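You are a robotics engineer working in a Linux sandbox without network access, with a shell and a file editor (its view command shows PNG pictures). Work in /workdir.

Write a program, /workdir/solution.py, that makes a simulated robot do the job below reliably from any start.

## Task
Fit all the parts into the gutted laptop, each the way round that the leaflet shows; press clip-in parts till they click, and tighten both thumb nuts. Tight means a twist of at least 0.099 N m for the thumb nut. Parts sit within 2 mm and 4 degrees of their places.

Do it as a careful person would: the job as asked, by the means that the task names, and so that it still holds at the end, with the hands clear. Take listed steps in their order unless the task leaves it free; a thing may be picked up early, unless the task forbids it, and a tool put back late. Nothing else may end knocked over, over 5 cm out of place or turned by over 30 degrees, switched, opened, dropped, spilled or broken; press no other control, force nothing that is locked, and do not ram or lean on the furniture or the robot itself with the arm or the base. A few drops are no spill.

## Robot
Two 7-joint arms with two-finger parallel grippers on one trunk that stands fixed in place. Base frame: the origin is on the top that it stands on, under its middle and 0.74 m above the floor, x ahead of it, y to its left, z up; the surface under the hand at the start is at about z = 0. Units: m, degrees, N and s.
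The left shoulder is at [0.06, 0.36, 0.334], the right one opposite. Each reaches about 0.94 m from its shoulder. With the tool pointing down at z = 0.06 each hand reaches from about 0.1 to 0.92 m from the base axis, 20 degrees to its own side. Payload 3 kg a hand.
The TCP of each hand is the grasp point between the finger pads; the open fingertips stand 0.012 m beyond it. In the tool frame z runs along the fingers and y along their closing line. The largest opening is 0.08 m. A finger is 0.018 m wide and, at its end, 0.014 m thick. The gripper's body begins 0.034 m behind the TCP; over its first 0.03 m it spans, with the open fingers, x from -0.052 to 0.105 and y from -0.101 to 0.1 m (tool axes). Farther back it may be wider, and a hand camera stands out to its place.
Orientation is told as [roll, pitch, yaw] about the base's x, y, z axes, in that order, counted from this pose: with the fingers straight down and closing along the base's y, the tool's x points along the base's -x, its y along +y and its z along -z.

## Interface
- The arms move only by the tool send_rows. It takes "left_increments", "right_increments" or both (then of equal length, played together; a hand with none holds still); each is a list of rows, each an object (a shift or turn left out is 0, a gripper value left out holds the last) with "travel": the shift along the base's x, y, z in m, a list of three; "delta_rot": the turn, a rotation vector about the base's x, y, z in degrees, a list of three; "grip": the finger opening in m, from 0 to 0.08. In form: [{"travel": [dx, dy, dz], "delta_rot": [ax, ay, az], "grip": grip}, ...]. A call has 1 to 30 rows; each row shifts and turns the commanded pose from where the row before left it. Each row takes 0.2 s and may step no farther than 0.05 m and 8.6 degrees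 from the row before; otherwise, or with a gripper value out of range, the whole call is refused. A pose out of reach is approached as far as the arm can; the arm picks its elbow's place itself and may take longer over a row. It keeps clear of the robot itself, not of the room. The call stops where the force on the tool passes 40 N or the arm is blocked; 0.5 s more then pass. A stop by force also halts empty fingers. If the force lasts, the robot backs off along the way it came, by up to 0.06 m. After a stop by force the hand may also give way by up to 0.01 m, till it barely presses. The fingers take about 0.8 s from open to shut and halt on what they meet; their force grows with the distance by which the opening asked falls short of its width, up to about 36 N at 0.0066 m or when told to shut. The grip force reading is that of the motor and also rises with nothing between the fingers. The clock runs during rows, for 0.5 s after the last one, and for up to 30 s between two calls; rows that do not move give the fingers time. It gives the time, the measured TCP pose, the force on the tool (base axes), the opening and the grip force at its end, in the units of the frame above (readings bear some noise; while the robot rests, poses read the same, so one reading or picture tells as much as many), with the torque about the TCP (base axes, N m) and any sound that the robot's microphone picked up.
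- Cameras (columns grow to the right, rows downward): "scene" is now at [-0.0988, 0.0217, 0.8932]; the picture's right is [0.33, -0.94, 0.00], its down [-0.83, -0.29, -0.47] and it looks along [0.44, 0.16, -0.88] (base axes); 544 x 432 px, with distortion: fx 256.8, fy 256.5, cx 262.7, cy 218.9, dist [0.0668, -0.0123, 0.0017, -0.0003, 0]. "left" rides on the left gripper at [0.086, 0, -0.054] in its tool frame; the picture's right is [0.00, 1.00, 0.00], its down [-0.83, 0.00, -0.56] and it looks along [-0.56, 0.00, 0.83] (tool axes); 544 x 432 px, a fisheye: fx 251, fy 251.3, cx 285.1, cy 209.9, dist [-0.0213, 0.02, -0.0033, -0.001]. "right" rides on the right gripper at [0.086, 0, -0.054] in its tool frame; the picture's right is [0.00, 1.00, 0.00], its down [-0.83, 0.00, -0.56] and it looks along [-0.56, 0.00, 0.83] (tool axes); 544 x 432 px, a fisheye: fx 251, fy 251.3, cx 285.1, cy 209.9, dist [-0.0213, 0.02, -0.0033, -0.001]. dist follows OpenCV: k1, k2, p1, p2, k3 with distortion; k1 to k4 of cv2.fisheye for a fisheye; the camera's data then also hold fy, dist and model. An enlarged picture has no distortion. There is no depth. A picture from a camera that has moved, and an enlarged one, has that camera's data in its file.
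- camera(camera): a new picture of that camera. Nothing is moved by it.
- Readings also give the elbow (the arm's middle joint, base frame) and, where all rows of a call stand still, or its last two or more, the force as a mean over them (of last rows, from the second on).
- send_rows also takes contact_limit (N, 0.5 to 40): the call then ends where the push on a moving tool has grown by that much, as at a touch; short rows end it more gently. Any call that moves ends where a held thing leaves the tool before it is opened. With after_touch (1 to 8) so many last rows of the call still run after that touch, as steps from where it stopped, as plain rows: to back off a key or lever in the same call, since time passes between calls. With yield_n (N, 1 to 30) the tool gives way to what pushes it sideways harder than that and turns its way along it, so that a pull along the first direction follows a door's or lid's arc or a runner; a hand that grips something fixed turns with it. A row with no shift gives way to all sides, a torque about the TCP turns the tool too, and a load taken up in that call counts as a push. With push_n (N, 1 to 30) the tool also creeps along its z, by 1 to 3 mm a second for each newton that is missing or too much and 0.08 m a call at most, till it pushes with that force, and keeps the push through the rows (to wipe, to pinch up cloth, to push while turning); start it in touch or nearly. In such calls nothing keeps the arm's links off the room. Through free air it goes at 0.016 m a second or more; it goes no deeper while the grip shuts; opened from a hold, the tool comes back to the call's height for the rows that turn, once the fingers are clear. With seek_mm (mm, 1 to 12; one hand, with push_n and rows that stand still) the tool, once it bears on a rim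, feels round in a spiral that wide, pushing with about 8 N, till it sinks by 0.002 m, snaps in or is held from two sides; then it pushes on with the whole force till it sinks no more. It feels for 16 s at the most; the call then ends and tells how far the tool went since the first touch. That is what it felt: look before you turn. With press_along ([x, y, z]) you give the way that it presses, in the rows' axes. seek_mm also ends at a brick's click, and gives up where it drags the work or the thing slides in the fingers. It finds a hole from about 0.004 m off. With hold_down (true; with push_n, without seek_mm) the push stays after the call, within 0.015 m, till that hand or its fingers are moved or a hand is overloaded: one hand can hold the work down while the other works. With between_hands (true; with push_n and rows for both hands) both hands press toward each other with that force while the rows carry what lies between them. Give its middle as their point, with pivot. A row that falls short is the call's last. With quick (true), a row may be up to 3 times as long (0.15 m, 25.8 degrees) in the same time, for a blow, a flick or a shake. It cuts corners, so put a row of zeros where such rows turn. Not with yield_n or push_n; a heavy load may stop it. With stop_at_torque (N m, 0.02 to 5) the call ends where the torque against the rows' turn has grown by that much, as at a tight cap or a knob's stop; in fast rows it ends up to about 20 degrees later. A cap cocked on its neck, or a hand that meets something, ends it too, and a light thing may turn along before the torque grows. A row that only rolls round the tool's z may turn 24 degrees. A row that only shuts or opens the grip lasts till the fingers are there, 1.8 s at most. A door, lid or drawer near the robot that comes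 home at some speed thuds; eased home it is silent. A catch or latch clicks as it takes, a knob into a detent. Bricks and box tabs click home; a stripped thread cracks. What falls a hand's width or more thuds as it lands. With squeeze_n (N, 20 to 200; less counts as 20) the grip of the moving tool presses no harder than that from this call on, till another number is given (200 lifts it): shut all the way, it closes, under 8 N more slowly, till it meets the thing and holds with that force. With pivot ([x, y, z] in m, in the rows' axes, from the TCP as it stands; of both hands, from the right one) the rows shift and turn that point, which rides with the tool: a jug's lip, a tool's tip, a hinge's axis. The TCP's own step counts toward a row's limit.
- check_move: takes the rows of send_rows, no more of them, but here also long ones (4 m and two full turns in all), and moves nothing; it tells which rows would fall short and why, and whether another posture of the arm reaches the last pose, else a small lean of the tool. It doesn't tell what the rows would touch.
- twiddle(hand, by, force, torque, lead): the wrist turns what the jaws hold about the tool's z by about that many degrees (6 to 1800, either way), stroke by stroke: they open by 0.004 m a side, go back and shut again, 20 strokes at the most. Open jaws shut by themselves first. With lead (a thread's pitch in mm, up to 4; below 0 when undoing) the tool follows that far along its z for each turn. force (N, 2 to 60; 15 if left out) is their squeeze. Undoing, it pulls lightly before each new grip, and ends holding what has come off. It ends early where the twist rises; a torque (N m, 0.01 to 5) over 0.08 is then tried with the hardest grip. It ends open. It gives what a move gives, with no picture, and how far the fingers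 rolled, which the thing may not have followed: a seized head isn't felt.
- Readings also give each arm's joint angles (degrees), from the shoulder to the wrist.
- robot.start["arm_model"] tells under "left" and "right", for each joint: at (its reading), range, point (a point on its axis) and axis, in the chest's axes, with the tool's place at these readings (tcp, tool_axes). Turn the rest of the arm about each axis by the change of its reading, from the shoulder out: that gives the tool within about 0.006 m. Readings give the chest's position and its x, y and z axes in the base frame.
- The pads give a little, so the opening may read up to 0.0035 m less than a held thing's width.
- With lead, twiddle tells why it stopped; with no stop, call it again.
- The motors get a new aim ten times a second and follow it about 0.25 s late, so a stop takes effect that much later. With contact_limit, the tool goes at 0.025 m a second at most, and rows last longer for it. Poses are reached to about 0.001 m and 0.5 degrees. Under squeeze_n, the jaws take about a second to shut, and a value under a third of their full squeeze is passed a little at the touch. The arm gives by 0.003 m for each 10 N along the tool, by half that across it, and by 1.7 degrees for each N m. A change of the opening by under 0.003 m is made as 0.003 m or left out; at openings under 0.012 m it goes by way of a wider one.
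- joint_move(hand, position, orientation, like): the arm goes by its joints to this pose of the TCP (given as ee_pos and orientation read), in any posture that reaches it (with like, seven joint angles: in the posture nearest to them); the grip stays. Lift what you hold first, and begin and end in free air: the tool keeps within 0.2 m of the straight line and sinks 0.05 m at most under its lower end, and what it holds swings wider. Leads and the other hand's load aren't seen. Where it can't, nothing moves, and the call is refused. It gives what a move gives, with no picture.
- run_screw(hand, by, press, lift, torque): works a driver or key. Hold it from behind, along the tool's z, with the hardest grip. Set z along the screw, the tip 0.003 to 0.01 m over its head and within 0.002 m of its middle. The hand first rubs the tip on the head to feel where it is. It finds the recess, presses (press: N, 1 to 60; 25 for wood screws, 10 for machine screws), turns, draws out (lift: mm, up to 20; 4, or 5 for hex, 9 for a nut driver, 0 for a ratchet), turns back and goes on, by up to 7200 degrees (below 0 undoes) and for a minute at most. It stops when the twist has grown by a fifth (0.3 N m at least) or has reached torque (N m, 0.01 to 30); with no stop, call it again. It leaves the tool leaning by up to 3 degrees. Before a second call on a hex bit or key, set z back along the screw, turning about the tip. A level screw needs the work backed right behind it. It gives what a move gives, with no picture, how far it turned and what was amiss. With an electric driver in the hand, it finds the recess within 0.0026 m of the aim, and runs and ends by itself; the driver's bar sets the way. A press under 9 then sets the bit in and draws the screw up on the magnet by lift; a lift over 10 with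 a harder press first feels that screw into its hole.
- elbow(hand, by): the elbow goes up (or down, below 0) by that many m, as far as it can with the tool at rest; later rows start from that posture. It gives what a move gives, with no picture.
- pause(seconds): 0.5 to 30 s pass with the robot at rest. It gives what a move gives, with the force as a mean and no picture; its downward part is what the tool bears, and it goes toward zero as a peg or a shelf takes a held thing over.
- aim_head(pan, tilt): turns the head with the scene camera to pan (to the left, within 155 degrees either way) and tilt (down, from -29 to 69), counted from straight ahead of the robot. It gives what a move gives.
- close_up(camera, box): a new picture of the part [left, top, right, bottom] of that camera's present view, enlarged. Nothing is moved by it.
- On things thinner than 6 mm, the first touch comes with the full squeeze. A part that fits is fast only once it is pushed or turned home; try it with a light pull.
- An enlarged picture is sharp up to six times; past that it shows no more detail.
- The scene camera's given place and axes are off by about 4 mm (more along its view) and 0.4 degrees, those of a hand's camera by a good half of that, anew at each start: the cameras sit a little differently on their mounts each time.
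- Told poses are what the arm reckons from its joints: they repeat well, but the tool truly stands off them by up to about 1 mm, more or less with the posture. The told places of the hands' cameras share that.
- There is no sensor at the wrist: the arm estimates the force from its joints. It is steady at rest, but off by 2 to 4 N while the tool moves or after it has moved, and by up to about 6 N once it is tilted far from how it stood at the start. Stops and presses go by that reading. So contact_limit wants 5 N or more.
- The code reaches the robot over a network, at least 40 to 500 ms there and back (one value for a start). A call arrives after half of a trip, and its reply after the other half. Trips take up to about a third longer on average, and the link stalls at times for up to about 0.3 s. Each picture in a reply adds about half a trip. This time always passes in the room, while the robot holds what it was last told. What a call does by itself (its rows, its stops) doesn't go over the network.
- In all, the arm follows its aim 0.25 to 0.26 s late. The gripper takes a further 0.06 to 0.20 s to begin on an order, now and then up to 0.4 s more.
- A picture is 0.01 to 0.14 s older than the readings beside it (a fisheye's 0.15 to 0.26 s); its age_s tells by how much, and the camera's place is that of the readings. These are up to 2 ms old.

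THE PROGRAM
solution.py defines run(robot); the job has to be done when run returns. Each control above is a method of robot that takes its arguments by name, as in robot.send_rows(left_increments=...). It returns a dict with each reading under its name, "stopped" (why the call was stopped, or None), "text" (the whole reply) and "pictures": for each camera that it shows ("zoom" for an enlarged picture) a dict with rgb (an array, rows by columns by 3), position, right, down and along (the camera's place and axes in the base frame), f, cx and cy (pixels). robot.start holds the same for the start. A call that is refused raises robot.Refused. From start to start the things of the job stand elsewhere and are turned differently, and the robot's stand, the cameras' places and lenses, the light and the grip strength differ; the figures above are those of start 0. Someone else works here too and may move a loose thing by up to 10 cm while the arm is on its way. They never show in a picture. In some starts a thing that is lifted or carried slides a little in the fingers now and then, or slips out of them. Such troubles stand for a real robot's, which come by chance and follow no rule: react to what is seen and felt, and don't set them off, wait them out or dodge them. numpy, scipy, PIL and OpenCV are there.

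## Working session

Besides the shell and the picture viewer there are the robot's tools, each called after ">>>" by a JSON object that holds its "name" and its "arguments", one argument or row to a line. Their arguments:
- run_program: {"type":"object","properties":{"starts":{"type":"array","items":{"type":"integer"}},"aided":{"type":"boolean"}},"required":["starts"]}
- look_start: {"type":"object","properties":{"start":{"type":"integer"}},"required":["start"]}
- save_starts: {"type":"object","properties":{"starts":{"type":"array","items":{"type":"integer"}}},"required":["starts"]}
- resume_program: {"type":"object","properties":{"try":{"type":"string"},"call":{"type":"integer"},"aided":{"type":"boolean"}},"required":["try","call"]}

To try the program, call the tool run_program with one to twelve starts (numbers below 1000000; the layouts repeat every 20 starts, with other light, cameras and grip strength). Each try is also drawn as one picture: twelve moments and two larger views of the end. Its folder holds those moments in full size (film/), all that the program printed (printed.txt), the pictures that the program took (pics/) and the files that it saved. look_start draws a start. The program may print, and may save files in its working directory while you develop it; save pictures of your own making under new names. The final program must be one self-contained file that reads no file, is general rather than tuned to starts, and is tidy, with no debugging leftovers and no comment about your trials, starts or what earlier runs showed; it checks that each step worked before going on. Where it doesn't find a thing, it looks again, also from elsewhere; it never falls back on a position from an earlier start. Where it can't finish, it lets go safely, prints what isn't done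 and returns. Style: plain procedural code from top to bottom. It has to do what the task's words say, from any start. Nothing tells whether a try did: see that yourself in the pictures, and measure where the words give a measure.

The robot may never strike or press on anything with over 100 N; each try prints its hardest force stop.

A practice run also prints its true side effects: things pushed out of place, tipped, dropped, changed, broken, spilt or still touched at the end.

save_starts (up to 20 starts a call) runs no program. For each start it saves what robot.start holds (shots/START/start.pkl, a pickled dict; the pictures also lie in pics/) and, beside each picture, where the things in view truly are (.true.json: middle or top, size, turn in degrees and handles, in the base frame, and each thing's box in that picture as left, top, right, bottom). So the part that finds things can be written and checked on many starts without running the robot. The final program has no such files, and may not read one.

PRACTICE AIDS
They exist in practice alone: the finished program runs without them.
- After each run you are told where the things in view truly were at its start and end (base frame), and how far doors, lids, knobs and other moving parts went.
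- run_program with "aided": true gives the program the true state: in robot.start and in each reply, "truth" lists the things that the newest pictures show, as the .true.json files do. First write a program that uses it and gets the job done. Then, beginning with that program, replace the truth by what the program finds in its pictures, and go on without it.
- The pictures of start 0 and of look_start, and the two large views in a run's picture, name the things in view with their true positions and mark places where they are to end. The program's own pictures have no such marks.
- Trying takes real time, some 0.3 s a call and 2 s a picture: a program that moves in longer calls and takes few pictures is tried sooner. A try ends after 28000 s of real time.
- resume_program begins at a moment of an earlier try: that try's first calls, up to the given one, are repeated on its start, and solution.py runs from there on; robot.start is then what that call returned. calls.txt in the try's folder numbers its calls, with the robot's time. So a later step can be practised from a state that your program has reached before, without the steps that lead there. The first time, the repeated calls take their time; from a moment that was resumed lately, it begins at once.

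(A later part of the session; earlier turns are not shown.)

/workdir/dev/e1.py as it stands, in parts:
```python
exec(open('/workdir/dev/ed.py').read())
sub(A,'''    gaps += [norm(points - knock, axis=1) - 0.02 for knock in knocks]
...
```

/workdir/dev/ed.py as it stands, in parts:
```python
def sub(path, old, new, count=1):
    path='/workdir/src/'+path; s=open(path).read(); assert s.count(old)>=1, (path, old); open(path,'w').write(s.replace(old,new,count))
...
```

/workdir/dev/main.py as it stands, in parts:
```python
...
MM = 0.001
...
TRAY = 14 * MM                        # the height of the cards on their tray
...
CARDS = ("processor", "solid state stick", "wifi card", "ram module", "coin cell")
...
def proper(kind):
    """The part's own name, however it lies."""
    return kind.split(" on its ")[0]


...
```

```bash
cd /workdir && cat src/60_locating.py
```

```text
# ---------------------------------------------------------------- where the things are

laptop = {"fitted": [], "lost": False, "slid": np.zeros(3)}     # also its pose, and its relief seen from above
seen = {}       # for each kind of part, where loose ones seem to be, the surest first: (score, pose)
step = {"absent": []}       # the step in hand: what has failed where, and how far the part has got
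DRIFT = doubt(0.25, 0.2, 0.05, 0.08)        # what a move of the arm adds to the doubt about a thing's pose


def moved(model, pose, sharp=True):
    return [dict(shape, rim=shape["rim"] @ pose[:2, :2].T + pose[:2, 3], low=shape["low"] + pose[2, 3],
                 high=shape["high"] + pose[2, 3], sharp=shape["sharp"] and sharp) for shape in model]


def corners(model):
    return np.vstack([np.c_[shape["rim"], np.full(len(shape["rim"]), shape[level])]
                      for shape in model for level in ("low", "high")])


def levelled(pose, level):
    return flat(pose[0, 3], pose[1, 3], level, heading(pose))


def tilt(pose):
    return np.degrees(np.arccos(min(1, abs(pose[2, 2]))))


def within(kind, pose, point, margin=0.0):
    rim = MODELS[kind][0]["rim"]
    return (np.abs(carry(inv(pose), point)[..., :2]) < rim.max(0) + margin).all(-1)


def in_laptop(point, margin=0.0):
    return "pose" in laptop and within("laptop", laptop["pose"], point, margin)


def add_to_laptop(shapes):
    """Let the laptop's model grow by what has been fitted."""
    MODELS["laptop"] = MODELS["laptop"] + shapes
    laptop["relief"] = np.maximum(paint(MODELS["laptop"], lambda p: p[..., :2] / MM + 200, (400, 400))[1], 0)


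def ground_at(points):
    """The height of the table, or of the laptop and its fitted parts, under each point."""
    return sample(laptop["relief"], carry(inv(laptop["pose"]), points)[:, :2] / MM + 200, cv2.INTER_NEAREST)[:, 0]


def could_lie(kind, pose):
    """Whether a loose part can be here: on the table, and not in the place of a fitted twin."""
    twins = [laptop["pose"] @ place for name, place in laptop["fitted"] if name == proper(kind)]
    return pose[0, 3] > room["front"] - 0.02 and room_gap(pose[None, :3, 3])[0] > 0 \
        and all(apart(pose, twin) > 0.015 for twin in twins)


def part_of_another(kind, pose):
    """Whether this is where a larger part lies that is yet to be fitted; an upset part may be like a smaller one."""
    others = [name for name, *_ in STEPS[len(laptop["fitted"]):]
              if name != proper(kind) and (kind in UPSET or radius(MODELS[name]) > radius(MODELS[kind]))]
    return any(score > 0.2 and within(name, place, pose[:3, 3]) for name in others for score, place in seen[name][:1])


def with_backdrop(view):
    """Note with the view how the laptop alone would look in it."""
    if "backdrop" not in view:
        view["backdrop"] = paint(MODELS["laptop"], lambda p: project(view, carry(laptop["pose"], p)),
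                                 view["hidden"].shape)[0]
        view["expected"] = dict(view, rgb=view["backdrop"] / arms[view["hand"]]["gain"], maps={})
    return view


def outline_fit(kind, pose, view, aslant):
    """Fit a thing roughly, lying level or perhaps on something: (share of its edges found, pose)."""
    reach = max(3 * MM, radius(MODELS[kind]) / 20)
    level, _, share = fit(MODELS[kind], pose, doubt(4, 5, 4 if kind == "main board" else 0.5, 6), view, reach)
    tried = [(share, level)]
    if aslant and share < 0.7:
        for x, y in ((0, 0), (12, 0), (-12, 0), (0, 12), (0, -12)):
            tilted, _, share = fit(MODELS[kind], pose @ frame(axes=turn(x, y)), doubt(4, 5, 8, 6), view, reach)
            tried.append((share - 0.05, tilted))
    return max(tried, key=lambda t: t[0])


def sightings(kind, views, near, reach):
    """Where the views show a loose thing of this kind, on the table or in the laptop: (score, pose, kind)."""
    level = max(near[2, 3], 0) if near is not None else TRAY if proper(kind) in CARDS else 5 * MM * (kind == "main board")
    found = []
    for view, inside in itertools.product(views, (False, True)):
        start = flat(*(view["point"] if near is None else near[:3, 3])[:2], TRAY if inside else level, -90)
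        if not inside or in_laptop(start[:3, 3], reach):
            for score, pose in search(kind, view, start, reach, 40 if kind == "laptop" else 180)[:12]:
                if could_lie(kind, pose) and in_laptop(pose[:3, 3]) == inside:
                    usual = search(kind, with_backdrop(view)["expected"], pose, 4 * MM, 5) if inside else []
                    score -= usual[0][0] if usual else 0
                    found.append((score * (0.4 if part_of_another(kind, pose) else 1), pose, view))
    if near is not None and in_laptop(near[:3, 3]) and level > 5 * MM and MODELS[kind][0]["colour"] in (DARK, GREY):
        found.append((0.5, near, views[0]))     # its colour hardly tells it from the laptop's floor
    checked = []
    for rank, (score, pose, view) in enumerate(sorted(found, key=lambda f: -f[0])[:12]):
        share, pose = outline_fit(kind, pose, view, rank < 3 and "pose" in laptop)
        checked.append((score * share * 0.5 ** sum(apart(pose, place) < 0.012 for place in step["absent"]), pose))
    return distinct([(score, pose, kind) for score, pose in checked if score > (0.5 if kind in UPSET else 0.15)])


def distinct(found):
    """The surest of the sightings in each place, the surest first."""
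    kept = []
    for sighting in sorted(found, key=lambda f: -f[0]):
        if all(apart(sighting[1], better[1]) > 0.015 for better in kept):
            kept.append(sighting)
    return kept


def however_it_lies(kind, views, near, reach):
    """Sightings of a part, upright or upset; the plain shape of an upset one counts for less."""
    upset = [found for name in UPSET if proper(name) == kind and "pose" in laptop
             for found in sightings(name, views, near, reach)]
    weight = 0.45 if kind in CARDS else 0.7
    return distinct(sightings(kind, views, near, reach) + [(weight * score, *rest) for score, *rest in upset])


def find_leaflet():
    """Find the leaflet's foot: a strip of light paper, as long as the sheet is wide, with bare table before it."""
    found, bright = [], [np.float32(view["rgb"] @ arms[view["hand"]]["gain"] > 3 * 135) for view in room["views"]]
    for yaw in range(-110, -69):
        axes = flat(room["back"] - 0.26, (room["left"] + room["right"]) / 2, 0, yaw)
        ground = carry(axes, np.dstack(np.meshgrid(np.arange(-1, 1, 0.003), np.arange(-0.2, 0.2, 0.003), 0)))
        table, paper, count = 0, 0, 0.01
        for view, light in zip(room["views"], bright):
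            pixels = project(view, ground)
            shown = sample(1 - view["hidden"], pixels, cv2.INTER_NEAREST) * (ground[..., 0] < room["back"] - 0.05)
            table = np.maximum(table, shown * sample(likeness(view, TABLE), pixels / 2))
            paper, count = paper + shown * sample(light, pixels), count + shown
        strip = int(LEAFLET / 0.003), 3
        score = cv2.blur(table, strip)[:-3] * cv2.blur(paper / count * (1 - table), strip)[3:]
        row, column = np.unravel_index(score.argmax(), score.shape)
        found.append((score.max(), flat(*ground[row + 2, column], yaw)))
    score, foot = max(found, key=lambda f: f[0])
    if score < 0.15:
        raise Trouble("the leaflet is not in sight")
    room["leaflet"] = foot


def take_stock(robot, kinds, turned=0):
    """Survey the table and note where the things of these kinds seem to be."""
    survey(robot, turned)
    if "leaflet" not in room:
        find_leaflet()
    for kind in sorted(kinds, key=lambda k: -radius(MODELS[k])):
        seen[kind] = [found[:2] for found in however_it_lies(kind, room["views"], None, 0.25)[:4]]


def settle(kind, pose, view):
    """Fit a loose thing closely; where it seems to lie flat on the table or on the tray, use that knowledge."""
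    model, eye = MODELS[kind], view["pose"][:3, 3]
    pose, spread, share = fit(model, pose, doubt(3, 4, 3, 4), view, 2.5 * MM)
    tried = [(share - (0.2 if kind == "main board" else 0.35), (pose, spread, share))]
    top = carry(pose, (0, 0, model[0]["high"]))
    levels = [] if in_laptop(pose[:3, 3]) else [0, TRAY] if proper(kind) in CARDS else [0]
    for level in np.add(levels, arms[view["hand"]]["level"]):
        x, y, _ = eye + (top - eye) * (eye[2] - level - model[0]["high"]) / (eye[2] - top[2])
        found = fit(model, flat(x, y, level, heading(pose)), doubt(1.5, 0.35, 0.15, 2), view, 1.2 * MM)
        tried.append((found[2] - 0.02 * abs(pose[2, 3] - level) / (MM + 2 * np.sqrt(spread[2, 2])), found))
    return max(tried, key=lambda t: t[0])[1]


def look_over(robot, point, height, reach, turned=0):
    """A view of a point from above, by the handier arm that can get there; None if neither can."""
    for hand in sorted(HANDS, key=lambda h: strain(h, point)):
        try:
            overlook(robot, hand, point, height, turned)
            return picture_of(robot, hand, point, reach)
        except Trouble as trouble:
            print(f"Looking with the other hand: {trouble}.")
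    return None


def strain(hand, point):
    return abs(norm(arms[hand]["points"][0, :2] - point[:2]) - 0.46) + 0.08 * arms[hand]["parked"]


def locate(robot, kind):
    """Find a loose part where it was last seen, or else anywhere on the table: (how it lies, its pose, the view)."""
    doubtful = []
    if len(step["absent"]) % 3 == 2:
        seen[kind] = []
    for turned, least in ((None, 0.28), (90, 0.17), (-90, 0.17)):
        if turned is not None:
            print(f"Looking all over the table for the {kind}.")
            take_stock(robot, [kind], turned)
            seen[kind] = sorted(seen[kind] + doubtful, key=lambda f: -f[0])[:4]
        while seen[kind]:
            near = seen[kind].pop(0)[1]
            for aside, height in ((0, 0.2), (100, 0.16)):
                view = look_over(robot, near[:3, 3], height, 0.16, aside)
                found = however_it_lies(kind, [with_backdrop(view)], near, 0.13) if view else []
                good = [(name, pose) for score, pose, name in found if score > least and (
                    score > 0.7 * found[0][0] or in_laptop(pose[:3, 3]) and apart(pose, near) < 0.015)]
                if good:
                    name, pose = min(good, key=lambda g: (g[0] in UPSET) + apart(g[1], near))
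                    seen[kind] = [(1, pose)] + [(s, p) for s, p in seen[kind] if apart(p, pose) > 0.015]
                    return name, settle(name, pose, view)[0], view
                doubtful += [sighting[:2] for sighting in found[:1]]
    raise Trouble(f"the {kind} is nowhere to be seen")


def find_laptop(robot):
    """Find the laptop anew, by its rim and by whatever is fitted in it; give the view of it."""
    for turned in (0, 90, -90):
        view = look_over(robot, laptop["pose"][:3, 3], OVER_ALL, 0.3, turned)
        if not view:
            continue
        for _, pose in search("laptop", view, levelled(laptop["pose"], 0), 0.13, 40)[:3] + [(0, laptop["pose"])]:
            pose = fit(MODELS["laptop"], pose, doubt(8, 3, 0.3, 3), view, 9 * MM)[0]
            pose, _, share = fit(MODELS["laptop"], pose, doubt(3, 2, 0.3, 1), view, 2.5 * MM)
            if share > 0.5:
                laptop["pose"] = pose
                measure_laptop(look_over(robot, pose[:3, 3], 0.15, 0.15, turned) or view, doubt(2.5, 1, 0.2, 0.6))
                return view
    raise Trouble("the laptop is not to be found")


def measure_laptop(view, spread, covered=()):
    """Correct the laptop's pose by a view in which it should be near where it was; give the covariance."""
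    model = MODELS["laptop"] + list(covered)
    pose, unsure, share = fit(model, laptop["pose"], spread, view, 2 * np.sqrt(spread[0, 0]) + 0.6 * MM)
    if share < 0.6:
        pushed = fit(model, laptop["pose"], doubt(4, 0.6, 0.15, 1), view, 9 * MM)[0]
        pushed = fit(model, pushed, doubt(1.2, 0.6, 0.15, 0.3), view, 2 * MM)
        if pushed[2] > share + 0.1:
            pose, unsure, share = pushed
    laptop["lost"] = share < 0.33
    if laptop["lost"]:
        raise Trouble("the laptop is not where it was")
    laptop["pose"] = pose
    return unsure


def calibrate(robot, hand):
    """View the laptop from several sides, feel its floor, and work out how the camera truly sits on the hand."""
    spots = carry(laptop["pose"], np.array([(85, -70, 0), (85, 35, 0), (-15, 35, 0), (-44, -70, 0)]) * MM)
    spot = min(spots, key=lambda point: strain(hand, point) + (not has_way(hand, upright(*point[:2], 0.03, 0))) / 10)
    plain, place, views = bearing_of(hand, spot), laptop["pose"], []
    for aside, height, ahead in ((0, 0.25, 0.05), (30, 0.15, 0.06), (80, 0.09, -0.02), (150, 0.12, -0.04),
                                 (-40, 0.12, -0.05), (-160, 0.12, -0.04), (-80, 0.09, -0.02), (0, 0.075, 0)):
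        pose = upright(*carry(flat(*spot[:2], height, plain + aside), (-ahead, 0, 0)), plain + aside)
        if has_way(hand, pose):
            go(robot, hand, [pose])
            views.append(picture_of(robot, hand, spot, 0.16))
    above = go(robot, hand, [upright(*spot[:2], CRUISE, plain + aside) for aside in (0, 45, -45, 90, -90)])
    grip(robot, hand, 0)
    floor = raised(above, 10 * MM + TIP - CRUISE)
    glide(robot, hand, raised(floor, 0.022))
    level = lower(robot, hand, raised(floor, -4 * MM), steer=False) - 4 * MM
    glide(robot, hand, above)
    grip(robot, hand, 0.08)
    views.append(picture_of(robot, hand, spot, 0.16))
    place, mount, laptop["lost"] = levelled(place, level), np.eye(4), True
    if abs(level) > 3 * MM:
        raise Trouble(f"the {hand} hand does not feel the laptop's floor")
    coarse, fine = doubt(6, 4, 0.4, 1), doubt(2, 2, 0.4, 0.5)
    for spread, reach in ((coarse, 9 * MM), (fine, 2.5 * MM), (fine, MM)):
        measured = []
        for view in views:
            view["pose"] = view["told"] @ mount
            pose, unsure, share = fit(MODELS["laptop"], place, spread, view, reach)
            if share > 0.3:
                measured.append((view["told"], inv(view["pose"]) @ pose, inv(np.linalg.cholesky(unsure + DRIFT))))

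        def misses(x):
            truly = place @ flat(x[6], x[7], 0, x[8] / DEGREE)
            return np.concatenate([x[:6] / (5 * MM, 5 * MM, 5 * MM, 0.006, 0.006, 0.006)] + [
                scale @ difference(inv(told @ nudge(x[:6]) @ relative) @ truly) for told, relative, scale in measured])

        x = least_squares(misses, np.zeros(9), loss="soft_l1", x_scale=MM).x
        place, mount = place @ flat(x[6], x[7], 0, x[8] / DEGREE), nudge(x[:6])
    if len(measured) < max(3, len(views) - 2) or share < 0.3:
        raise Trouble(f"the {hand} camera does not see the laptop where it was")
    arms[hand].update(mount=mount, level=level, true=True)
    laptop.update(pose=place, lost=False)
```

```bash
cd /workdir && python - <<'E'
exec(open('/workdir/dev/ed.py').read())
sub(L,'''    level = max(near[2, 3], 0) if near is not None else TRAY if proper(kind) in CARDS else 5 * MM * (kind == "main board")
    found = []
''','''    usual_level = TRAY if proper(kind) in CARDS else 5 * MM * (kind == "main board")
    level, found = usual_level if near is None else max(near[2, 3], 0), []
''')
E
sh build.sh; python dev/unused.py; cp -r src src_078; cp whole.py solution.py; cat src/70_handling.py | head -300
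```

```text
unused global run
long [] 2003 lines
# ---------------------------------------------------------------- choosing how to take a part

LEANS = (0, 15, -15, 28, -24, -33, 38, 46)      # how the tool may lean over the table, the mildest first


def spare_depth(kind, tip):
    """By how much fingertips may stay over their aim and still hold the part."""
    return min(4, SIDES.get(kind, MODELS[kind][0]["high"] / MM) - tip - 1) * MM


def grips(kind):
    """Each way to hold a part while it is fitted: the tool's pose on the part, the width, how early to let go."""
    leans = LEANS[:1 if kind == "thumb nut" else 3 if kind in CARDS else 4]
    for rank, (x, y, line, width, tip, early) in enumerate(GRIPS[kind]):
        for flip, lean in itertools.product((0, 180), leans):
            tool = flat(x * MM, y * MM, tip * MM, flip + 90 * (line == "x"))
            yield {"cost": 2 * min(rank, 1) + rank / 2 + abs(lean) / 5, "exact": True, "early": early * MM,
                   "tool": tool @ tips_at(4 * MM * np.sign(lean), 0, 0, 0, lean), "spare": spare_depth(kind, tip),
                   "width": width * MM, "opening": (width + (8 if kind == "main board" else 12)) * MM}


def rough_grips(kind):
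    """Ways to hold a part just to move it: leaning, by its very end, or with one finger sweeping it to the other."""
    for x, y, wide, deep, tip in HANDLES[kind]:
        small, thin = max(wide, deep) < 21 and len(HANDLES[kind]) == 1, proper(kind) in CARDS
        for yaw, lean, (along, aside) in itertools.product(
                range(0, 360, 15), LEANS[:3] if thin else LEANS,
                ((0, 0), (0.5, 0), (-0.5, 0), (1, 0), (-1, 0), (0, 0.5), (0, -0.5), (0, 1), (0, -1))):
            shares = np.abs(turn(z=yaw)[:2, :2]) * (wide, deep) * MM
            (length, width), facing = shares.sum(1), shares[0, int(45 < yaw % 180 < 135)]
            askew = 0 if kind in ROUND else 45 - abs(yaw % 90 - 45)
            reach = max(0, facing - length / 2 - (0.012 if length > 0.06 else 2 * MM if lean or thin else -2 * MM))
            if kind in ROUND:
                width, reach = wide * MM, 3 * MM
            most_askew = (45 * small if not along else 0) + 15 * (length < 0.06)
            if width < 0.069 and not (thin and aside) and askew <= most_askew:
                slack = abs(aside) * (0.068 - width)
                tool = flat(x * MM, y * MM, tip * MM, yaw) @ tips_at(
                    along * reach + 4 * MM * np.sign(lean), np.sign(aside) * slack / 2, 0, 0, lean)
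                yield {"cost": abs(lean) / 10 + 3 * along ** 2 + 4 * abs(aside) + askew / 10, "exact": False,
                       "tool": tool, "spare": spare_depth(kind, tip), "width": width, "opening": width + 0.012 + slack}


def rolling_grips(kind, part):
    """Ways to take a part leaning far one way, so as to roll it on by leaning the other way."""
    _, _, width, _, tip = np.array(HANDLES[kind][0]) * MM
    for yaw, lean in itertools.product((90, 270), (-29, -24)):
        tool = flat(0, 0, tip, yaw) @ tips_at(-MM if kind in ROUND else -3 * MM, 0, 0, 0, lean)
        if kind in ROUND or (part @ tool)[:3, 1] @ step["rolling"] > -0.5:
            yield {"cost": (lean + 29) / 2, "exact": False, "tool": tool, "spare": 2 * MM, "width": width,
                   "opening": width + 0.012}


def touches(kind, leans):
    """Ways to set the shut fingertips on a thing's top."""
    x, y, top, wide, deep = np.array(TOPS[kind]) * MM
    for yaw, lean, dx, dy in itertools.product(range(0, 360, 30), leans, (0, 1, -1), (0, 1, -1)):
        yield {"cost": abs(lean) / 8 + 3 * abs(dx) + 3 * abs(dy), "spare": 0, "opening": 0,
               "tool": tips_at(x + dx * wide, y + dy * deep, top, yaw, lean)}


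def for_either_hand(holds):
    return sorted(((hold["cost"] + 0.5 * arms[hand]["parked"], hand, hold) for hold in holds for hand in HANDS),
                  key=lambda option: option[0])


def narrowed(kind, options):
    """The same options for a part that lies among other things, with the fingers barely open as well."""
    margin = (2.4 if kind in HEMMED_IN else 4) * MM
    narrow = [(cost + 1.5, hand, dict(hold, opening=hold["width"] + margin)) for cost, hand, hold in options
              if hold["opening"] < hold["width"] + 0.013]
    return sorted(options + narrow, key=lambda option: option[0])


def variants(kind, pose):
    return [pose @ flat(0, 0, 0, spin) for spin in range(0, 360, ALIKE_AFTER.get(kind, 360))]


def undersides(tool, opening):
    """Points under the open fingertips, and under the hand's body where that comes as low."""
    tips = [(x, side * (opening / 2 + y), TIP) for x in (-0.008, 0, 0.008) for y in (0, 0.004, 0.008, 0.013)
            for side in (1, -1)]
    body = carry(tool, HAND_BALLS[:9, :3])[:, None] + HAND_BALLS[:9, 3, None, None] * np.array(
        [(0, 0, -1), (0.7, 0, -0.7), (-0.7, 0, -0.7), (0, 0.7, -0.7), (0, -0.7, -0.7)])
    return np.vstack([carry(tool, tips), body.reshape(-1, 3)])


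def effort(hand, pose, hover, opening):
    """How awkward it is to come down to a pose; infinite where the hand cannot."""
    gap = hand_gap(pose, opening)
    joints = next(postures(hand, hover, pose, spare=0), None) if gap > 0 else None
    if joints is None:
        return np.inf
    beyond = np.maximum(0, [(abs(joints[0]) - 100) / 10, (50 - joints[3]) / 10, (joints[3] - 160) / 8, 8 - gap / MM])
    return abs(joints[4]) / 50 + abs(joints[6] + 45) / 300 + beyond.sum()


def setback(hand, tool):
    """The cost of a pose of the tool for being like those that have failed in this step."""
    misses = [(who, difference(inv(tool) @ failed)) for who, failed in step["failed"]]
    return sum((3 + 3 * (who == hand)) * max(0, 1 - norm(miss[:3]) / 0.04 - norm(miss[3:]) / 0.8)
               for who, miss in misses)


def hindrance(kind, part, hold, view):
    """The cost of what is under the hand in a grip, as far as it is known or seen."""
    tool = part @ hold["tool"]
    points = undersides(tool, hold["opening"])
    blocked = (ground_at(points) + laptop["pose"][2, 3] - points[:, 2])[in_laptop(points)].max(initial=0)
    cost = blocked / MM + 10 * (blocked > hold["spare"] + MM)
    low = points[(points[:, 2] < 0.018) & ~within(kind, part, points, 3 * MM)]
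    if view and len(low) and part[2, 3] < 5 * MM:
        bare = sample(likeness(view, TABLE), project(view, low * (1, 1, 0)) / 2, beyond=0.5)
        cost += step["wary"] * np.sum(1 - np.minimum(1, 2 * bare))
    return cost


def seatings(kind, seat, pose):
    """The grips with which each hand can set the part in its seat, with the laptop at this pose: (cost, hand, grip)."""
    found = []
    for cost, hand, hold in for_either_hand(grips(kind)):
        tool = pose @ seat @ hold["tool"]
        cost += effort(hand, tool, at_height(tool, CRUISE), hold["width"] + 4 * MM) + setback(hand, tool) / 2
        if np.isfinite(cost) and arms[hand]["true"]:
            found.append((cost, hand, hold))
    return sorted(found, key=lambda option: option[0])


def best_plan(kind, parts, options, view=None, limit=np.inf):
    """The cheapest of the options (cost, hand, grip) on any of the part's like poses: (cost, hand, part, grip)."""
    best = limit, None, None, None
    for (cost, hand, hold), part in itertools.product(options, parts):
        tool = part @ hold["tool"]
        if cost < best[0] - 0.3:
            cost += hindrance(kind, part, hold, view) + setback(hand, tool)
        if cost < best[0] - 0.3:
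            cost += effort(hand, tool, backed(tool, CRUISE), hold["opening"])
        if cost < best[0] - 0.3 and has_way(hand, backed(tool, CRUISE), tool):
            best = cost, hand, part, hold
    return best


def cramped_grip(kind, part, view):
    """The grip that leaves the arm most room in a narrow place, with the way there: (hand, grip), or None."""
    found = []
    for cost, hand, hold in for_either_hand(rough_grips(kind)):
        tool = part @ hold["tool"]
        gap = min(hand_gap(tool, hold["opening"]), 0.012)
        if gap > 3 * MM and hindrance(kind, part, hold, view) < 8:
            for least, joints in odd_postures(hand, backed(tool, tool[2, 3] + 0.026), tool):
                if least > 4 * MM and balls(hand, joints)[:, 0].min() > room["front"] - 0.14:
                    found.append((cost + setback(hand, tool) - min(gap, least) / MM, hand, hold, joints))
    for _, hand, hold, joints in sorted(found, key=lambda f: f[0])[:12]:
        way = winding_route(hand, joints)
        if way:
            return hand, dict(hold, way=way)
    return None


def clear_places(robot, hand, kind, part):
    """Poses in which the part would lie well apart on the bare table, the nearest first, each with a view of it."""
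    low, high = corners(MODELS[kind]).min(0), corners(MODELS[kind]).max(0)
    foot = np.array(list(itertools.product(*np.linspace(low, high, 7).T[:2], [0])))
    areas = [np.array([0.38, y, 0]) for y in np.arange(room["right"] + 0.2, room["left"] - 0.15, 0.2)]
    ends, own = np.array([part, laptop["pose"] @ step["seat"]])[:, :3, 3], arms[hand]["points"][0, 1]
    for area in sorted(areas, key=lambda a: abs(a[1] - own) + norm(a - ends, axis=1).sum())[:6]:
        view = None if in_laptop(area, -0.05) else look_over(robot, area, OVER_ALL, 0.3)
        if not view:
            continue
        grid = np.dstack(np.meshgrid(*[np.arange(-0.3, 0.3, 0.004)] * 2, 0)) + area
        table = (likeness(view, TABLE) > 0.3) & (view["hidden"][::2, ::2] == 0)
        bare = sample(np.uint8(table), project(view, grid) / 2)
        away = 0.004 * cv2.distanceTransform(np.pad(cv2.medianBlur(bare, 3), 1), cv2.DIST_L2, 3)[1:-1, 1:-1]
        spots, places = sorted(grid[::7, ::7][away[::7, ::7] > 0.03], key=lambda s: norm(s - area)), []
        for spot, yaw in itertools.product(spots, range(0, 360, 45)):
            place = flat(spot[0], spot[1], arms[hand]["level"], yaw) @ frame(-foot.mean(0))
            covered = carry(place, foot)
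            if sample(away, (covered - grid[0, 0])[:, :2] / 0.004).min() > 0.025 and elbow_room(covered) > 0.04:
                places.append((place, view))
        yield from places[:300]


def clear_place(robot, hand, kind, part, hold, options):
    """A clear place where this hand can lay the part, and from which it can be taken in one of the options; or None."""
    for place, view in clear_places(robot, hand, kind, part):
        if best_plan(kind, [place], [(0, hand, hold)], view, 3)[1] \
                and best_plan(kind, [place], options, view, options[0][0] + 3)[1]:
            return place
    return None


# ---------------------------------------------------------------- taking and setting down a part

def view_of(robot, hand, kind, pose):
    middle = carry(pose, corners(MODELS[kind]).mean(0))
    return with_backdrop(picture_of(robot, hand, middle, 1.15 * radius(MODELS[kind]) + 0.012))


def pick(robot, hand, kind, part, hold):
    """Look at the part from above and from the grip's own side, close on it, and lift it."""
    def aim(height):
        tool = part @ hold["tool"]
        return backed(tool, tool[2, 3] + height)

    step["failed"].append((hand, aim(0)))
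    hover = backed(aim(0), CRUISE + 0.01)
    if "way" in hold:
        wind_in(robot, hand, hold["way"])
    else:
        go(robot, hand, [at_height(hover @ frame((-ahead, 0, 0)), hover[2, 3]) for ahead in (0.06, 0.03, 0, -0.03)])
    grip(robot, hand, hold["opening"] + 0.02)
    view = view_of(robot, hand, kind, part)
    part, spread, share = settle(kind, part, view)
    if share < 0.35 or not search(kind, view, part, 2 * MM, 2):
        step["failed"][-1] = None, aim(0)
        step["absent"].append(part)
        raise Trouble(f"the {kind} is not where it was")
    if "way" not in hold:
        go(robot, hand, [backed(aim(0), CRUISE)], aim(0))
    glide(robot, hand, aim(0.026), pace=0.015)
    lower(robot, hand, aim(0.016), 10 * MM)
    view = view_of(robot, hand, kind, part)
    part, spread, share = fit(MODELS[kind], part, spread + DRIFT, view, 1.5 * MM)
    if share < 0.3 and hold["exact"]:
        raise Trouble(f"the {kind} is not where it was")
    if kind == "hinge cover" and hold["exact"] and fit(HOLLOW, part, DRIFT, dict(view, contrary=1), 0.5 * MM)[2] > 0.8:
        step["reversed"] = True
        raise Trouble("the hinge cover lies on its back")
    grip(robot, hand, hold["opening"])
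    if lower(robot, hand, aim(0), 3.5 * MM) > hold["spare"]:
        step["wary"] *= 4
        raise Trouble(f"the fingers met something on their way to the {kind}")
    grip(robot, hand, hold["width"] + 1.5 * MM)
    grip(robot, hand, hold["width"] - 2 * MM)
    gap = grip(robot, hand, 0)
    if gap < 5 * MM or gap > hold["width"] + 1.5 * MM or hold["exact"] and gap < hold["width"] - 4.5 * MM:
        grip(robot, hand, max(hold["opening"], gap + 4 * MM))
        raise Trouble(f"the fingers did not close on the {kind}")
    in_hand = inv(tool_pose(hand)) @ part
    rim = carry(in_hand, corners(MODELS[kind]))
    rim = rim[np.argmax(rim @ np.array(list(itertools.product((-1, 1), repeat=3))).T, axis=0)]
    arms[hand]["load"] = dict(hold, kind=kind, taken=in_hand, pose=in_hand, home=tool_pose(hand), gap=gap,
                              balls=np.c_[rim, np.full(8, 4 * MM)])
    seen[proper(kind)].pop(0)
    glide(robot, hand, backed(tool_pose(hand), tool_pose(hand)[2, 3] + 0.012), pace=0.004)
    rise(robot, hand)
    check_load(robot, hand)
    step["failed"].pop()


def play(in_hand, *sigmas):
    """The covariance of a held part's pose, from millimetres and degrees along the tool's axes at the fingertips."""
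    back, arm = in_hand[:3, :3].T, np.cross(np.eye(3), in_hand[:3, 3] - (0, 0, TIP))
    change = np.block([[back, -back @ arm], [0 * back, back]]) * np.multiply(sigmas, [MM] * 3 + [DEGREE] * 3)
    return change @ change.T


def holding(hand):
    load = arms[hand]["load"]
    return load is not None and now[hand + "_finger_gap"] > max(2 * MM, load["gap"] - (4 * MM if load["exact"] else 1))


def check_load(robot, hand):
    """See how the part sits in the fingers; believe in a change only if it also shows against another background."""
    load, firm = arms[hand]["load"], ((0.15, 0.3, 0.15, 0.5, 0.3, 0.4), 0.7)
    shifted, slid = ((0.2, 0.8, 0.4, 3, 0.5, 1.5), 2), ((1.5, 0.8, 3, 3, 8, 1.5), 4)

    def best_of(*guesses):
        tool, tried = tool_pose(hand), []
        view = dict(view_of(robot, hand, load["kind"], tool @ load["taken"]), contrary=0.8)
        for in_hand, (sigmas, reach), handicap in guesses:
            pose, _, share = fit(MODELS[load["kind"]], tool @ in_hand, play(in_hand, *sigmas), view, reach * MM)
            tried.append((share + 0.1 * (share > 0.9) - handicap, handicap, inv(tool) @ pose))
        return max(tried, key=lambda t: t[0])

    if not holding(hand):
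        raise Trouble(f"the {load['kind']} has slipped out")
    if not load["exact"]:
        return
    taken = load["taken"]
    share, changed, load["pose"] = best_of((taken, firm, 0), (taken, shifted, 0.07), (taken, slid, 0.25))
    if changed:
        glide(robot, hand, raised(tool_pose(hand), 0.012), pace=0.006)
        share, _, load["pose"] = best_of((taken, firm, 0), (load["pose"], firm, 0.05))
        load["taken"] = load["pose"]
    if share < 0.25 or tilt(load["tool"] @ load["pose"]) > 7:
        raise Trouble(f"the {load['kind']} has slid too far in the fingers")


def check_laptop(robot, hand, point, spread, covered=()):
    """Measure the laptop's pose from where the hand is; give the covariance."""
    camera, load = carry(tool_pose(hand), CAMERA[:3, 3]), arms[hand]["load"]
    view = picture_of(robot, hand, point + 0.3 * (camera - point) * (1, 1, 0), 0.12)
    for shape in MODELS[load["kind"]][:3] if load else []:
        hide(view, carry(tool_pose(hand) @ load["pose"], corners([shape])), 5)
    return measure_laptop(view, spread, covered)


def set_in(robot, hand, seat, resting, leeway=0.0):
    """Line the held part up over its seat and lower it till it rests, with leeway at the last try; give how high."""
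```

```bash
cd /workdir && cat src/70_handling.py | tail -n +301; cat src/90_run.py
```

```text
    load = arms[hand]["load"]

    def aim(height):
        tool = laptop["pose"] @ seat @ inv(load["pose"])
        askew = np.degrees(np.arcsin(tool[2, 1])) * (load["kind"] in CARDS)
        return raised(tool @ frame((0, 0, TIP), turn(x=askew)) @ frame((0, 0, -TIP)), height)

    def line_up(unsure):
        check_load(robot, hand)
        return check_laptop(robot, hand, (laptop["pose"] @ seat)[:3, 3], unsure) + DRIFT

    step["failed"].append((hand, laptop["pose"] @ seat @ load["tool"]))
    go(robot, hand, [at_height(aim(0), CRUISE)], aim(0))
    unsure = line_up(doubt(1.5, 0.6, 0.15, 0.3))
    glide(robot, hand, aim(0.03), pace=0.01)
    lower(robot, hand, aim(0.022), 4 * MM)
    unsure = line_up(unsure)
    lower(robot, hand, aim(0.011), 4 * MM)
    for x, y, last in [(0, 0, 0), (0, 0, 0), (0.8, 0, 0), (-0.8, 0, 0), (0, 0.8, 0), (0, -0.8, 0), (0, 0, 1)]:
        unsure = line_up(unsure)
        lower(robot, hand, frame((x * MM, y * MM, 0)) @ aim(max(4 * MM, resting + leeway + 1.5 * MM)), 1.5 * MM)
        left = lower(robot, hand, aim(load["early"]), 1.5 * MM, steer=False) + load["early"]
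        if left < resting + last * leeway:
            return left
        glide(robot, hand, raised(tool_pose(hand), max(3 * MM, 0.013 - left)), pace=0.004)
    laptop["lost"], step["reversed"] = True, load["kind"] in BLOCKS
    raise Trouble(f"the {load['kind']} does not go into its place")


def let_go(robot, hand, room_to_open):
    load = arms[hand]["load"]
    grip(robot, hand, max(0.015, max(load["width"], load["gap"]) + 2 * room_to_open))
    arms[hand]["load"] = None
    glide(robot, hand, raised(tool_pose(hand), 0.018), pace=0.006)


def lay_down(robot, hand, tool):
    """Lower the held part till it stands, with the tool at this pose, and leave it there."""
    load = arms[hand]["load"]
    go(robot, hand, [backed(tool, CRUISE)], tool)
    glide(robot, hand, backed(tool, tool[2, 3] + 0.016), pace=0.01)
    lower(robot, hand, tool)
    seen[proper(load["kind"])].insert(0, (1, tool_pose(hand) @ load["pose"]))
    let_go(robot, hand, 4 * MM)


def roll_over(robot, hand, kind, part, hold):
    """Take a part, lean far the other way over bare table, and let it tip: a card right over, a block by a quarter."""
    yaw, lean = heading(hold["tool"]), 80 if proper(kind) in CARDS + ("speaker",) else 46
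    leaning = tips_at(0, 0, 0, yaw, lean)
    lowest = min(carry(leaning @ inv(hold["tool"]), corners(MODELS[kind]))[:, 2].min(),
                 (carry(leaning, HAND_BALLS[:, :3])[:, 2] - HAND_BALLS[:, 3]).min() - 4 * MM * (lean > 46), 0)
    release = dict(hold, tool=raised(leaning, MM - lowest))
    for place, view in clear_places(robot, hand, kind, part):
        tool = place @ release["tool"]
        hover, wrist = upright(*tool[:2, 3], CRUISE, heading(tool), 40), carry(tool, HAND_BALLS[:, :3])
        if hindrance(kind, place, release, view) < 1 and not in_laptop(wrist[wrist[:, 2] < 0.12], 0.07).any() \
                and effort(hand, tool, hover, hold["opening"]) < 2 and has_way(hand, hover, tool) \
                and (lean > 46 or best_plan(kind, [place], [(0, hand, hold)], view, 3)[1]):
            pick(robot, hand, kind, part, hold)
            go(robot, hand, [hover], tool)
            glide(robot, hand, raised(tool, 0.012), pace=0.01)
            lower(robot, hand, tool)
            seen[proper(kind)].insert(0, (1, place))
            step.update(reversed=False, rolling=tool[:3, 1])
            let_go(robot, hand, 3 * MM)
            glide(robot, hand, hover, pace=0.01)
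            return
    step["failed"].append((hand, part @ hold["tool"]))
    raise Trouble(f"there is no room to turn the {kind} over")


def come_down(robot, kind, pose, holds):
    """Bring a hand's shut fingertips just over their place in the handiest of these holds: (hand, the tool's pose)."""
    _, hand, _, hold = best_plan(kind, [pose], for_either_hand(holds))
    if not hand:
        raise Trouble(f"no hand can touch the {kind}")
    tool = pose @ hold["tool"]
    step["failed"].append((hand, tool))
    go(robot, hand, [backed(tool, CRUISE)], tool)
    grip(robot, hand, 0)
    glide(robot, hand, backed(tool, tool[2, 3] + 0.014), pace=0.015)
    lower(robot, hand, backed(tool, tool[2, 3] + 6 * MM), 4 * MM)
    return hand, tool


def press(robot, kind, place):
    """Press a part in its place; tell whether it is home."""
    hand, tool = come_down(robot, kind, laptop["pose"] @ place, touches(kind, LEANS[:4]))
    rest = force(hand)
    lower(robot, hand, raised(tool, -2.5 * MM), steer=False)
    gap = push(robot, hand, rest, 32 if kind in CLIP_IN else 12, step["heard"]) - tool[2, 3]
    glide(robot, hand, backed(tool, tool[2, 3] + 0.02), pace=0.01)
    return snapped(step["heard"]) if kind in CLIP_IN else gap < 1.5 * MM


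def elbow_room(points):
    """How far the nearest of these points is from the room's things, the arms' feet and the table's edge."""
    feet = np.array([arms[hand]["points"][0, :2] for hand in HANDS])
    return min(room_gap(points).min(), norm(points[:, None, :2] - feet, axis=2).min() - 0.09,
               points[:, 0].min() - room["front"])


def crowding(points):
    """How badly a part with these corners is hemmed in."""
    return -elbow_room(points) - elbow_room(points.mean(0, keepdims=True)) + 0.1 * in_laptop(points, 0.01).any()


def draw_out(robot, kind, part):
    """Bear on a part that cannot be gripped where it lies and draw it toward the open table."""
    hand, tool = come_down(robot, kind, part, touches(kind, LEANS))
    rim, shifts = carry(part, corners(MODELS[kind])), [turn(z=way) @ (0.05, 0, 0) for way in range(0, 360, 20)]
    lower(robot, hand, raised(tool, -2.5 * MM), steer=False)
    for shift in sorted(shifts, key=lambda s: crowding(rim + s))[:6]:
        joints = solve(hand, frame(shift) @ tool, posture(hand))
        if joints is not None and min(hand_gap(frame(share * shift) @ tool, 0) for share in (0.2, 0.5, 1)) > 0:
            send(robot, hand, rows_to(hand, frame(shift) @ tool_pose(hand), 3 * MM), push_n=10, press_along=[0, 0, -1])
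            break
    send(robot, hand, [{"travel": [0, 0, 6 * MM]}] * 3)
    rise(robot, hand)


def sweeps(kind, part, view):
    """Ways for the end of a speaker to push a part out over bare table: (cost, its pose, the shift)."""
    rim = carry(part, corners(MODELS[kind]))
    for way, side, far in itertools.product(range(0, 360, 5), (0, 180), (0.07, 0.11, 0.15)):
        ahead = turn(z=way)[:, 0]
        behind = ((rim - part[:3, 3]) @ ahead).min() - 0.018
        start = flat(*(part[:3, 3] + behind * ahead), way + side) @ frame((0, 0.013, 1.5 * MM))
        both = np.vstack([rim, carry(start, corners(MODELS["speaker"]))])
        swept = np.vstack([both + share * far * ahead for share in np.linspace(0, 1, 8)])
        if elbow_room(swept) > 2 * MM and not in_laptop(swept, 4 * MM).any():
            ground = swept[~within(kind, part, swept, 4 * MM)] * (1, 1, 0)
            bare = sample(likeness(view, TABLE), project(view, ground) / 2, beyond=0.5) > 0.2
            yield 50 * crowding(rim + far * ahead) - 10 * bare.mean(), start, far * ahead


def rake_plan(kind, part, view, speaker, sight):
    """The best sweep for which a hand can take the speaker by its other end: (hand, its pose, grip, start, shift)."""
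    ends, plans = [g for g in rough_grips("speaker") if g["tool"][1, 3] > 0.02 and g["opening"] < 0.04], []
    for (cost, start, shift), (more, hand, hold) in itertools.product(sweeps(kind, part, view), for_either_hand(ends)):
        low = np.array([point for point in undersides(start @ hold["tool"], 0.025) if point[2] < 0.035])
        near = sum(in_laptop(np.vstack([low, low + shift]), margin * MM).any() for margin in range(1, 7))
        if near < 6:
            plans.append((cost + more + near + setback(hand, start @ hold["tool"]), hand, hold, start, shift))
    for _, hand, hold, start, shift in sorted(plans, key=lambda plan: plan[0]):
        first, last = start @ hold["tool"], frame(shift) @ start @ hold["tool"]
        if hand_gap(first, 0.025) > 0 and has_way(hand, backed(first, CRUISE), first, last, backed(last, CRUISE)):
            pose = best_plan("speaker", variants("speaker", speaker), [(0, hand, hold)], sight)[2]
            if pose is not None:
                return hand, pose, hold, start, shift
    raise Trouble(f"the {kind} lies out of reach")


def rake_out(robot, kind, part, view):
    """Push a small part that no finger can reach toward the open table with a speaker, and put that back."""
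    hand, speaker, hold, start, shift = rake_plan(kind, part, view, *locate(robot, "speaker")[1:])
    pick(robot, hand, "speaker", speaker, hold)
    tool = start @ hold["tool"]
    step["failed"].append((hand, tool))
    go(robot, hand, [backed(tool, CRUISE)], tool, frame(shift) @ tool)
    glide(robot, hand, backed(tool, tool[2, 3] + 0.016), pace=0.01)
    if lower(robot, hand, tool) > 3 * MM:
        raise Trouble(f"the speaker does not get down beside the {kind}")
    seen[proper(kind)].insert(0, (1, frame(shift) @ part))
    glide(robot, hand, frame(shift) @ tool, pace=0.005)
    glide(robot, hand, frame(0.9 * shift) @ tool, pace=0.005)
    lay_down(robot, hand, arms[hand]["load"]["home"])


def hooks(way):
    """Ways to set the shut fingertips inside the laptop's wall that leads when it slides this way."""
    wall = np.abs(turn(z=way)[:2, 0]) @ MODELS["laptop"][0]["rim"].max(0)
    for aside, flip in itertools.product((0.019, -0.019), (0, 180)):
        yield {"cost": 0, "spare": 0, "opening": 0,
               "tool": flat(0, 0, 0, way) @ tips_at(wall - 0.016, aside, 0.014, flip)}


def slide_laptop(robot, steps):
    """Slide the laptop a little, over bare table, where that makes the seats of these steps easier to reach."""
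    view, start = find_laptop(robot), laptop["pose"]
    rim = carry(start, edge_points([block(0, 0, 345, 235, 0, 0, FLOOR)])[::10, :3])

    def hardship(shift):
        swept = np.vstack([rim + share * shift for share in (0.5, 1)])
        bare = sample(likeness(view, TABLE), project(view, swept[~in_laptop(swept, 0.008)]) / 2) if shift.any() else 1
        costs = [seatings(kind, seat, frame(shift) @ start) for kind, seat in steps]
        return sum(c[0][0] if c else 30 for c in costs) + 25 * np.sum(bare < 0.15) / len(rim) \
            + 100 * (elbow_room(rim + shift) < min(0.005, elbow_room(rim)))

    best = hardship(np.zeros(3)) - 2, None, None
    for way, far in itertools.product(range(0, 360, 90), (SLIDE, 0.6 * SLIDE)):
        shift = turn(z=heading(start) + way) @ (far, 0, 0)
        holds = [hold for hold in hooks(way) if hand_gap(frame(1.1 * shift) @ start @ hold["tool"], 0) > 0]
        farther = norm(laptop["slid"] + shift) > 1.1 * SLIDE
        if (not farther or apart(frame(shift) @ start, laptop["home"]) < SLIDE) \
                and best_plan("laptop", [start], for_either_hand(holds), None, 6)[1]:
            best = min(best, (hardship(shift) + 15 * farther, shift, holds), key=lambda option: option[0])
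    _, shift, holds = best
    if holds:
        hand, tool = come_down(robot, "laptop", start, holds)
        if lower(robot, hand, tool) > 2 * MM:
            raise Trouble("the fingers do not get behind the laptop's wall")
        laptop["lost"], way = True, shift / norm(shift)
        for _ in range(8):
            gone = (tool_pose(hand) - tool)[:3, 3] @ way - 4 * MM
            if gone < norm(shift) - 3 * MM:
                send(robot, hand, rows_to(hand, frame((norm(shift) - gone) * way) @ tool_pose(hand), 2 * MM) + [{}])
        laptop["slid"] += gone * way
        send(robot, hand, [{"travel": (-2 * MM * way).tolist()}] * (1 if now["stopped"] else 4))
        rise(robot, hand)
        find_laptop(robot)


def screw_down(robot, hand, left):
    """Run the nut down its stud, of which so much is left, and tighten it; tell whether the twist was reached."""
    send(robot, hand, [{"delta_rot": [0, 0, -10]}] * 9)
    arms[hand]["load"], to_go = None, 360 * (left / PITCH + 2)
    while to_go > 0 and not now["stopped"]:
        now.update(robot.twiddle(hand=hand, by=float(np.clip(to_go, 120, 720)), lead=PITCH / MM, torque=TIGHT))
        to_go -= max(now["fingers rolled"], 120)
    reached = "torque" in str(now["stopped"])
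    now.update(robot.twiddle(hand=hand, by=120, lead=PITCH / MM, torque=1.25 * TIGHT, force=36))
    reached = reached or "torque" in str(now["stopped"])
    glide(robot, hand, raised(tool_pose(hand), 0.018), pace=0.006)
    return reached


def tighten_again(robot, seat, place):
    """Come down over a nut that stands on its stud and go on turning it; tell whether the twist was reached."""
    nut = laptop["pose"] @ frame(place[:3, 3])
    _, hand, _, hold = best_plan("thumb nut", [nut], for_either_hand(grips("thumb nut")))
    if not hand:
        raise Trouble("no hand reaches the thumb nut")
    tool = nut @ hold["tool"]
    go(robot, hand, [at_height(tool, CRUISE)], tool)
    grip(robot, hand, hold["width"] + 8 * MM)
    lower(robot, hand, tool)
    return screw_down(robot, hand, max(0, place[2, 3] - seat[2, 3]))


def inspect(robot, hand, kind, seat, over):
    """Where the part lies in the laptop, if that is in its seat and about so far over it; else None."""
    point, expected = (laptop["pose"] @ seat)[:3, 3], raised(seat, over)
    for turned in heading(tool_pose(hand)) - bearing_of(hand, point) + np.array([0, 120]):
        overlook(robot, hand, point, 0.1, turned)
        grip(robot, hand, 0.06)
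        check_laptop(robot, hand, point, doubt(1.2, 0.6, 0.15, 0.3), moved(MODELS[kind], expected, False))
        view = view_of(robot, hand, kind, laptop["pose"] @ expected)
        tried = [fit(MODELS[kind], laptop["pose"] @ raised(expected, more), doubt(1.5, 0.7, 1.5, 2), view, 2 * MM)
                 for more in ((0, 3 * MM, 6 * MM) if kind == "thumb nut" else (0,))]
        pose, _, share = max(tried, key=lambda t: t[2] - 20 * t[0][2, 3])
        place = inv(laptop["pose"]) @ pose
        if share > 0.42 and apart(place, seat) < 1.7 * MM and abs(heading(place)) < 3.5 and tilt(place) < 6:
            return place
    return None
# ---------------------------------------------------------------- the job

TRIES = 10


def is_small(kind):
    """Whether the part is one that fits through narrow places and is easily upset."""
    return radius(MODELS[kind]) < 0.03


def look_round(robot):
    """Measure the room, once more with the arms out of the way, and find the laptop and the parts."""
    measure_room(robot)
    for hand in HANDS:
        tool = tool_pose(hand)
        glide(robot, hand, frame((-0.02 * (tool[0, 3] > 0.4), 0, max(0, OVER_ALL - tool[2, 3]))) @ tool)
    for hand in HANDS:
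        park(robot, hand)
    measure_room(robot)
    take_stock(robot, ["laptop", *GRIPS], 90 * ("laptop" in seen))
    if not seen["laptop"]:
        raise Trouble("the laptop is not in sight")
    laptop["pose"] = laptop["home"] = seen["laptop"][0][1]
    for kind in GRIPS.keys() - {"main board"}:      # what is not in sight may lie under the board
        seen[kind] += [(0, levelled(pose, 0)) for _, pose in seen["main board"][:1]]
    add_to_laptop([])


def take(robot, kind, seat):
    """Find the part and pick it up in a grip that suits its seat; first move it out of a corner or set it right."""
    for bother in (6, 10, 15, 25, 25, 25):
        name, part, view = locate(robot, kind)
        upset, among = name in UPSET or step["reversed"], in_laptop(part[:3, 3], 0.03)
        options = for_either_hand(rolling_grips(name, part)) if upset else seatings(kind, seat, laptop["pose"])
        rough = for_either_hand(rough_grips(name))
        exact, rough = (narrowed(name, options), narrowed(name, rough)) if among else (options, rough)
        cost, hand, pose, hold = best_plan(name, variants(name, part), exact, view)
        cost, fetcher, _, loose = best_plan(name, [part], rough, view, cost - options[0][0] - bother)
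        if cost > 12 and is_small(name) and elbow_room(part[None, :3, 3]) < 0.1:
            fetcher, loose = cramped_grip(name, part, view) or (fetcher, loose)
        place = clear_place(robot, fetcher, name, part, loose, options) if fetcher else None
        if place is not None:
            pick(robot, fetcher, name, part, loose)
            lay_down(robot, fetcher, place @ loose["tool"])
        elif hand and upset:
            roll_over(robot, hand, name, pose, hold)
        elif hand:
            pick(robot, hand, kind, pose, hold)
            return hand
        elif is_small(name) and kind != "speaker":
            rake_out(robot, name, part, view)
        else:
            draw_out(robot, name, part)
    raise Trouble(f"the {kind} cannot be brought within a good grip")


def bring(robot, kind, seat):
    """Take a part and leave it in its seat; a nut is screwed down at once."""
    options = seatings(kind, seat, laptop["pose"])
    if not options or options[0][0] > 5 and not step["failed"]:
        slide_laptop(robot, seats()[len(laptop["fitted"]):][:4])
    if not seatings(kind, seat, laptop["pose"]):
        raise Trouble(f"no hand reaches the place of the {kind}")
    hand = take(robot, kind, seat)
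    step.update(heard=len(sounds), pressed=0, tight=False, over=0)
    if kind == "thumb nut":
        left = set_in(robot, hand, seat, 7 * MM)
        step["reversed"] = left < 1.8 * MM
        if step["reversed"]:
            raise Trouble("the thumb nut slides over the thread and seems to be upside down")
        step["hand"] = hand
        step["tight"] = screw_down(robot, hand, left)
    else:
        resting, leeway = (1.5, 0) if kind not in CLIP_IN else (2.6, 1.9) if is_small(kind) else (4.5, 0)
        left = set_in(robot, hand, seat, arms[hand]["load"]["early"] + resting * MM, leeway * MM)
        step.update(hand=hand, over=min(left, 2 * MM) * (kind in CLIP_IN))
        let_go(robot, hand, 1.2 * MM if kind in HEMMED_IN else 3 * MM)


def fit_part(robot, kind, seat):
    """Bring a part to its seat unless it lies there already, see that it lies right, and make it fast."""
    if not step["hand"]:
        bring(robot, kind, seat)
    place = inspect(robot, step["hand"], kind, seat, step["over"])
    if place is None and (snapped(step["heard"]) and kind in CLIP_IN or step["tight"]):
        place = seat
    if place is None:
        find_laptop(robot)
        place = inspect(robot, step["hand"], kind, seat, step["over"])
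    if place is None or step["pressed"] > 2:
        step.update(hand=None, reversed=kind in BLOCKS and place is not None)
        seen[kind].insert(0, (1, laptop["pose"] @ seat))
        raise Trouble(f"the {kind} does not lie right in its place")
    down = place[2, 3] < seat[2, 3] + 1.5 * MM
    if kind == "thumb nut":
        step["tight"] = step["tight"] and down or tighten_again(robot, seat, place)
        home = step["tight"]
    else:
        step["pressed"] += 1
        home = kind == "heat sink" and down or press(robot, kind, levelled(place, seat[2, 3]))
    if not home:
        raise Trouble(f"the {kind} does not go home")
    laptop["fitted"].append((kind, levelled(place, seat[2, 3])))
    add_to_laptop(moved(MODELS[kind], laptop["fitted"][-1][1]))


def recover(robot):
    """Put back what is still held, note where a part that slipped out has fallen, and lift the hands."""
    for hand in HANDS:
        load = arms[hand]["load"]
        if holding(hand):
            lay_down(robot, hand, load["home"])
        elif load:
            fallen, arms[hand]["load"] = tool_pose(hand) @ load["pose"], None
            if load["exact"] and apart(fallen, laptop["pose"] @ step["seat"]) < 0.02:
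                step["hand"] = hand
            else:
                seen[proper(load["kind"])].insert(0, (1, levelled(fallen, 0)))
            rise(robot, hand)
            grip(robot, hand, 0.04)     # a card may still hang between the fingers by its faces
        rise(robot, hand)
    if laptop["lost"]:
        find_laptop(robot)


def persist(robot, tries, action, *arguments):
    """Try an action till it works, putting things in order before each try; tell whether it worked."""
    for _ in range(tries):
        try:
            recover(robot)
            action(robot, *arguments)
            return True
        except (Trouble, robot.Refused, ValueError, LookupError, cv2.error) as trouble:
            print(f"Trouble: {trouble}.")
    return False


def seats():
    return [(kind, frame(np.array(foot) * MM)) for kind, *foot in STEPS]


def get_ready(robot):
    now.update(robot.start)
    learn_arms(robot.start)
    return persist(robot, 2, look_round) and sum(persist(robot, 3, calibrate, hand) for hand in HANDS[::-1]) > 0


def do_step(robot, kind, seat):
    step.update(seat=seat, failed=[], absent=[], wary=1, hand=None, reversed=False, rolling=np.zeros(3))
    step.update(heard=len(sounds), pressed=0, tight=False, over=0)
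    return persist(robot, TRIES, fit_part, kind, seat)


def run(robot):
    """Do the leaflet's steps in their order, draw both arms back, and tell what is left undone."""
    if get_ready(robot):
        for kind, seat in seats():
            if not do_step(robot, kind, seat):
                break
    for hand in HANDS:
        if not persist(robot, 2, park, hand) and arms[hand]["load"]:
            lower(robot, hand, at_height(tool_pose(hand), TIP))
            let_go(robot, hand, 4 * MM)
    for kind, _ in seats()[len(laptop["fitted"]):]:
        print(f"Not done: the {kind}.")
```

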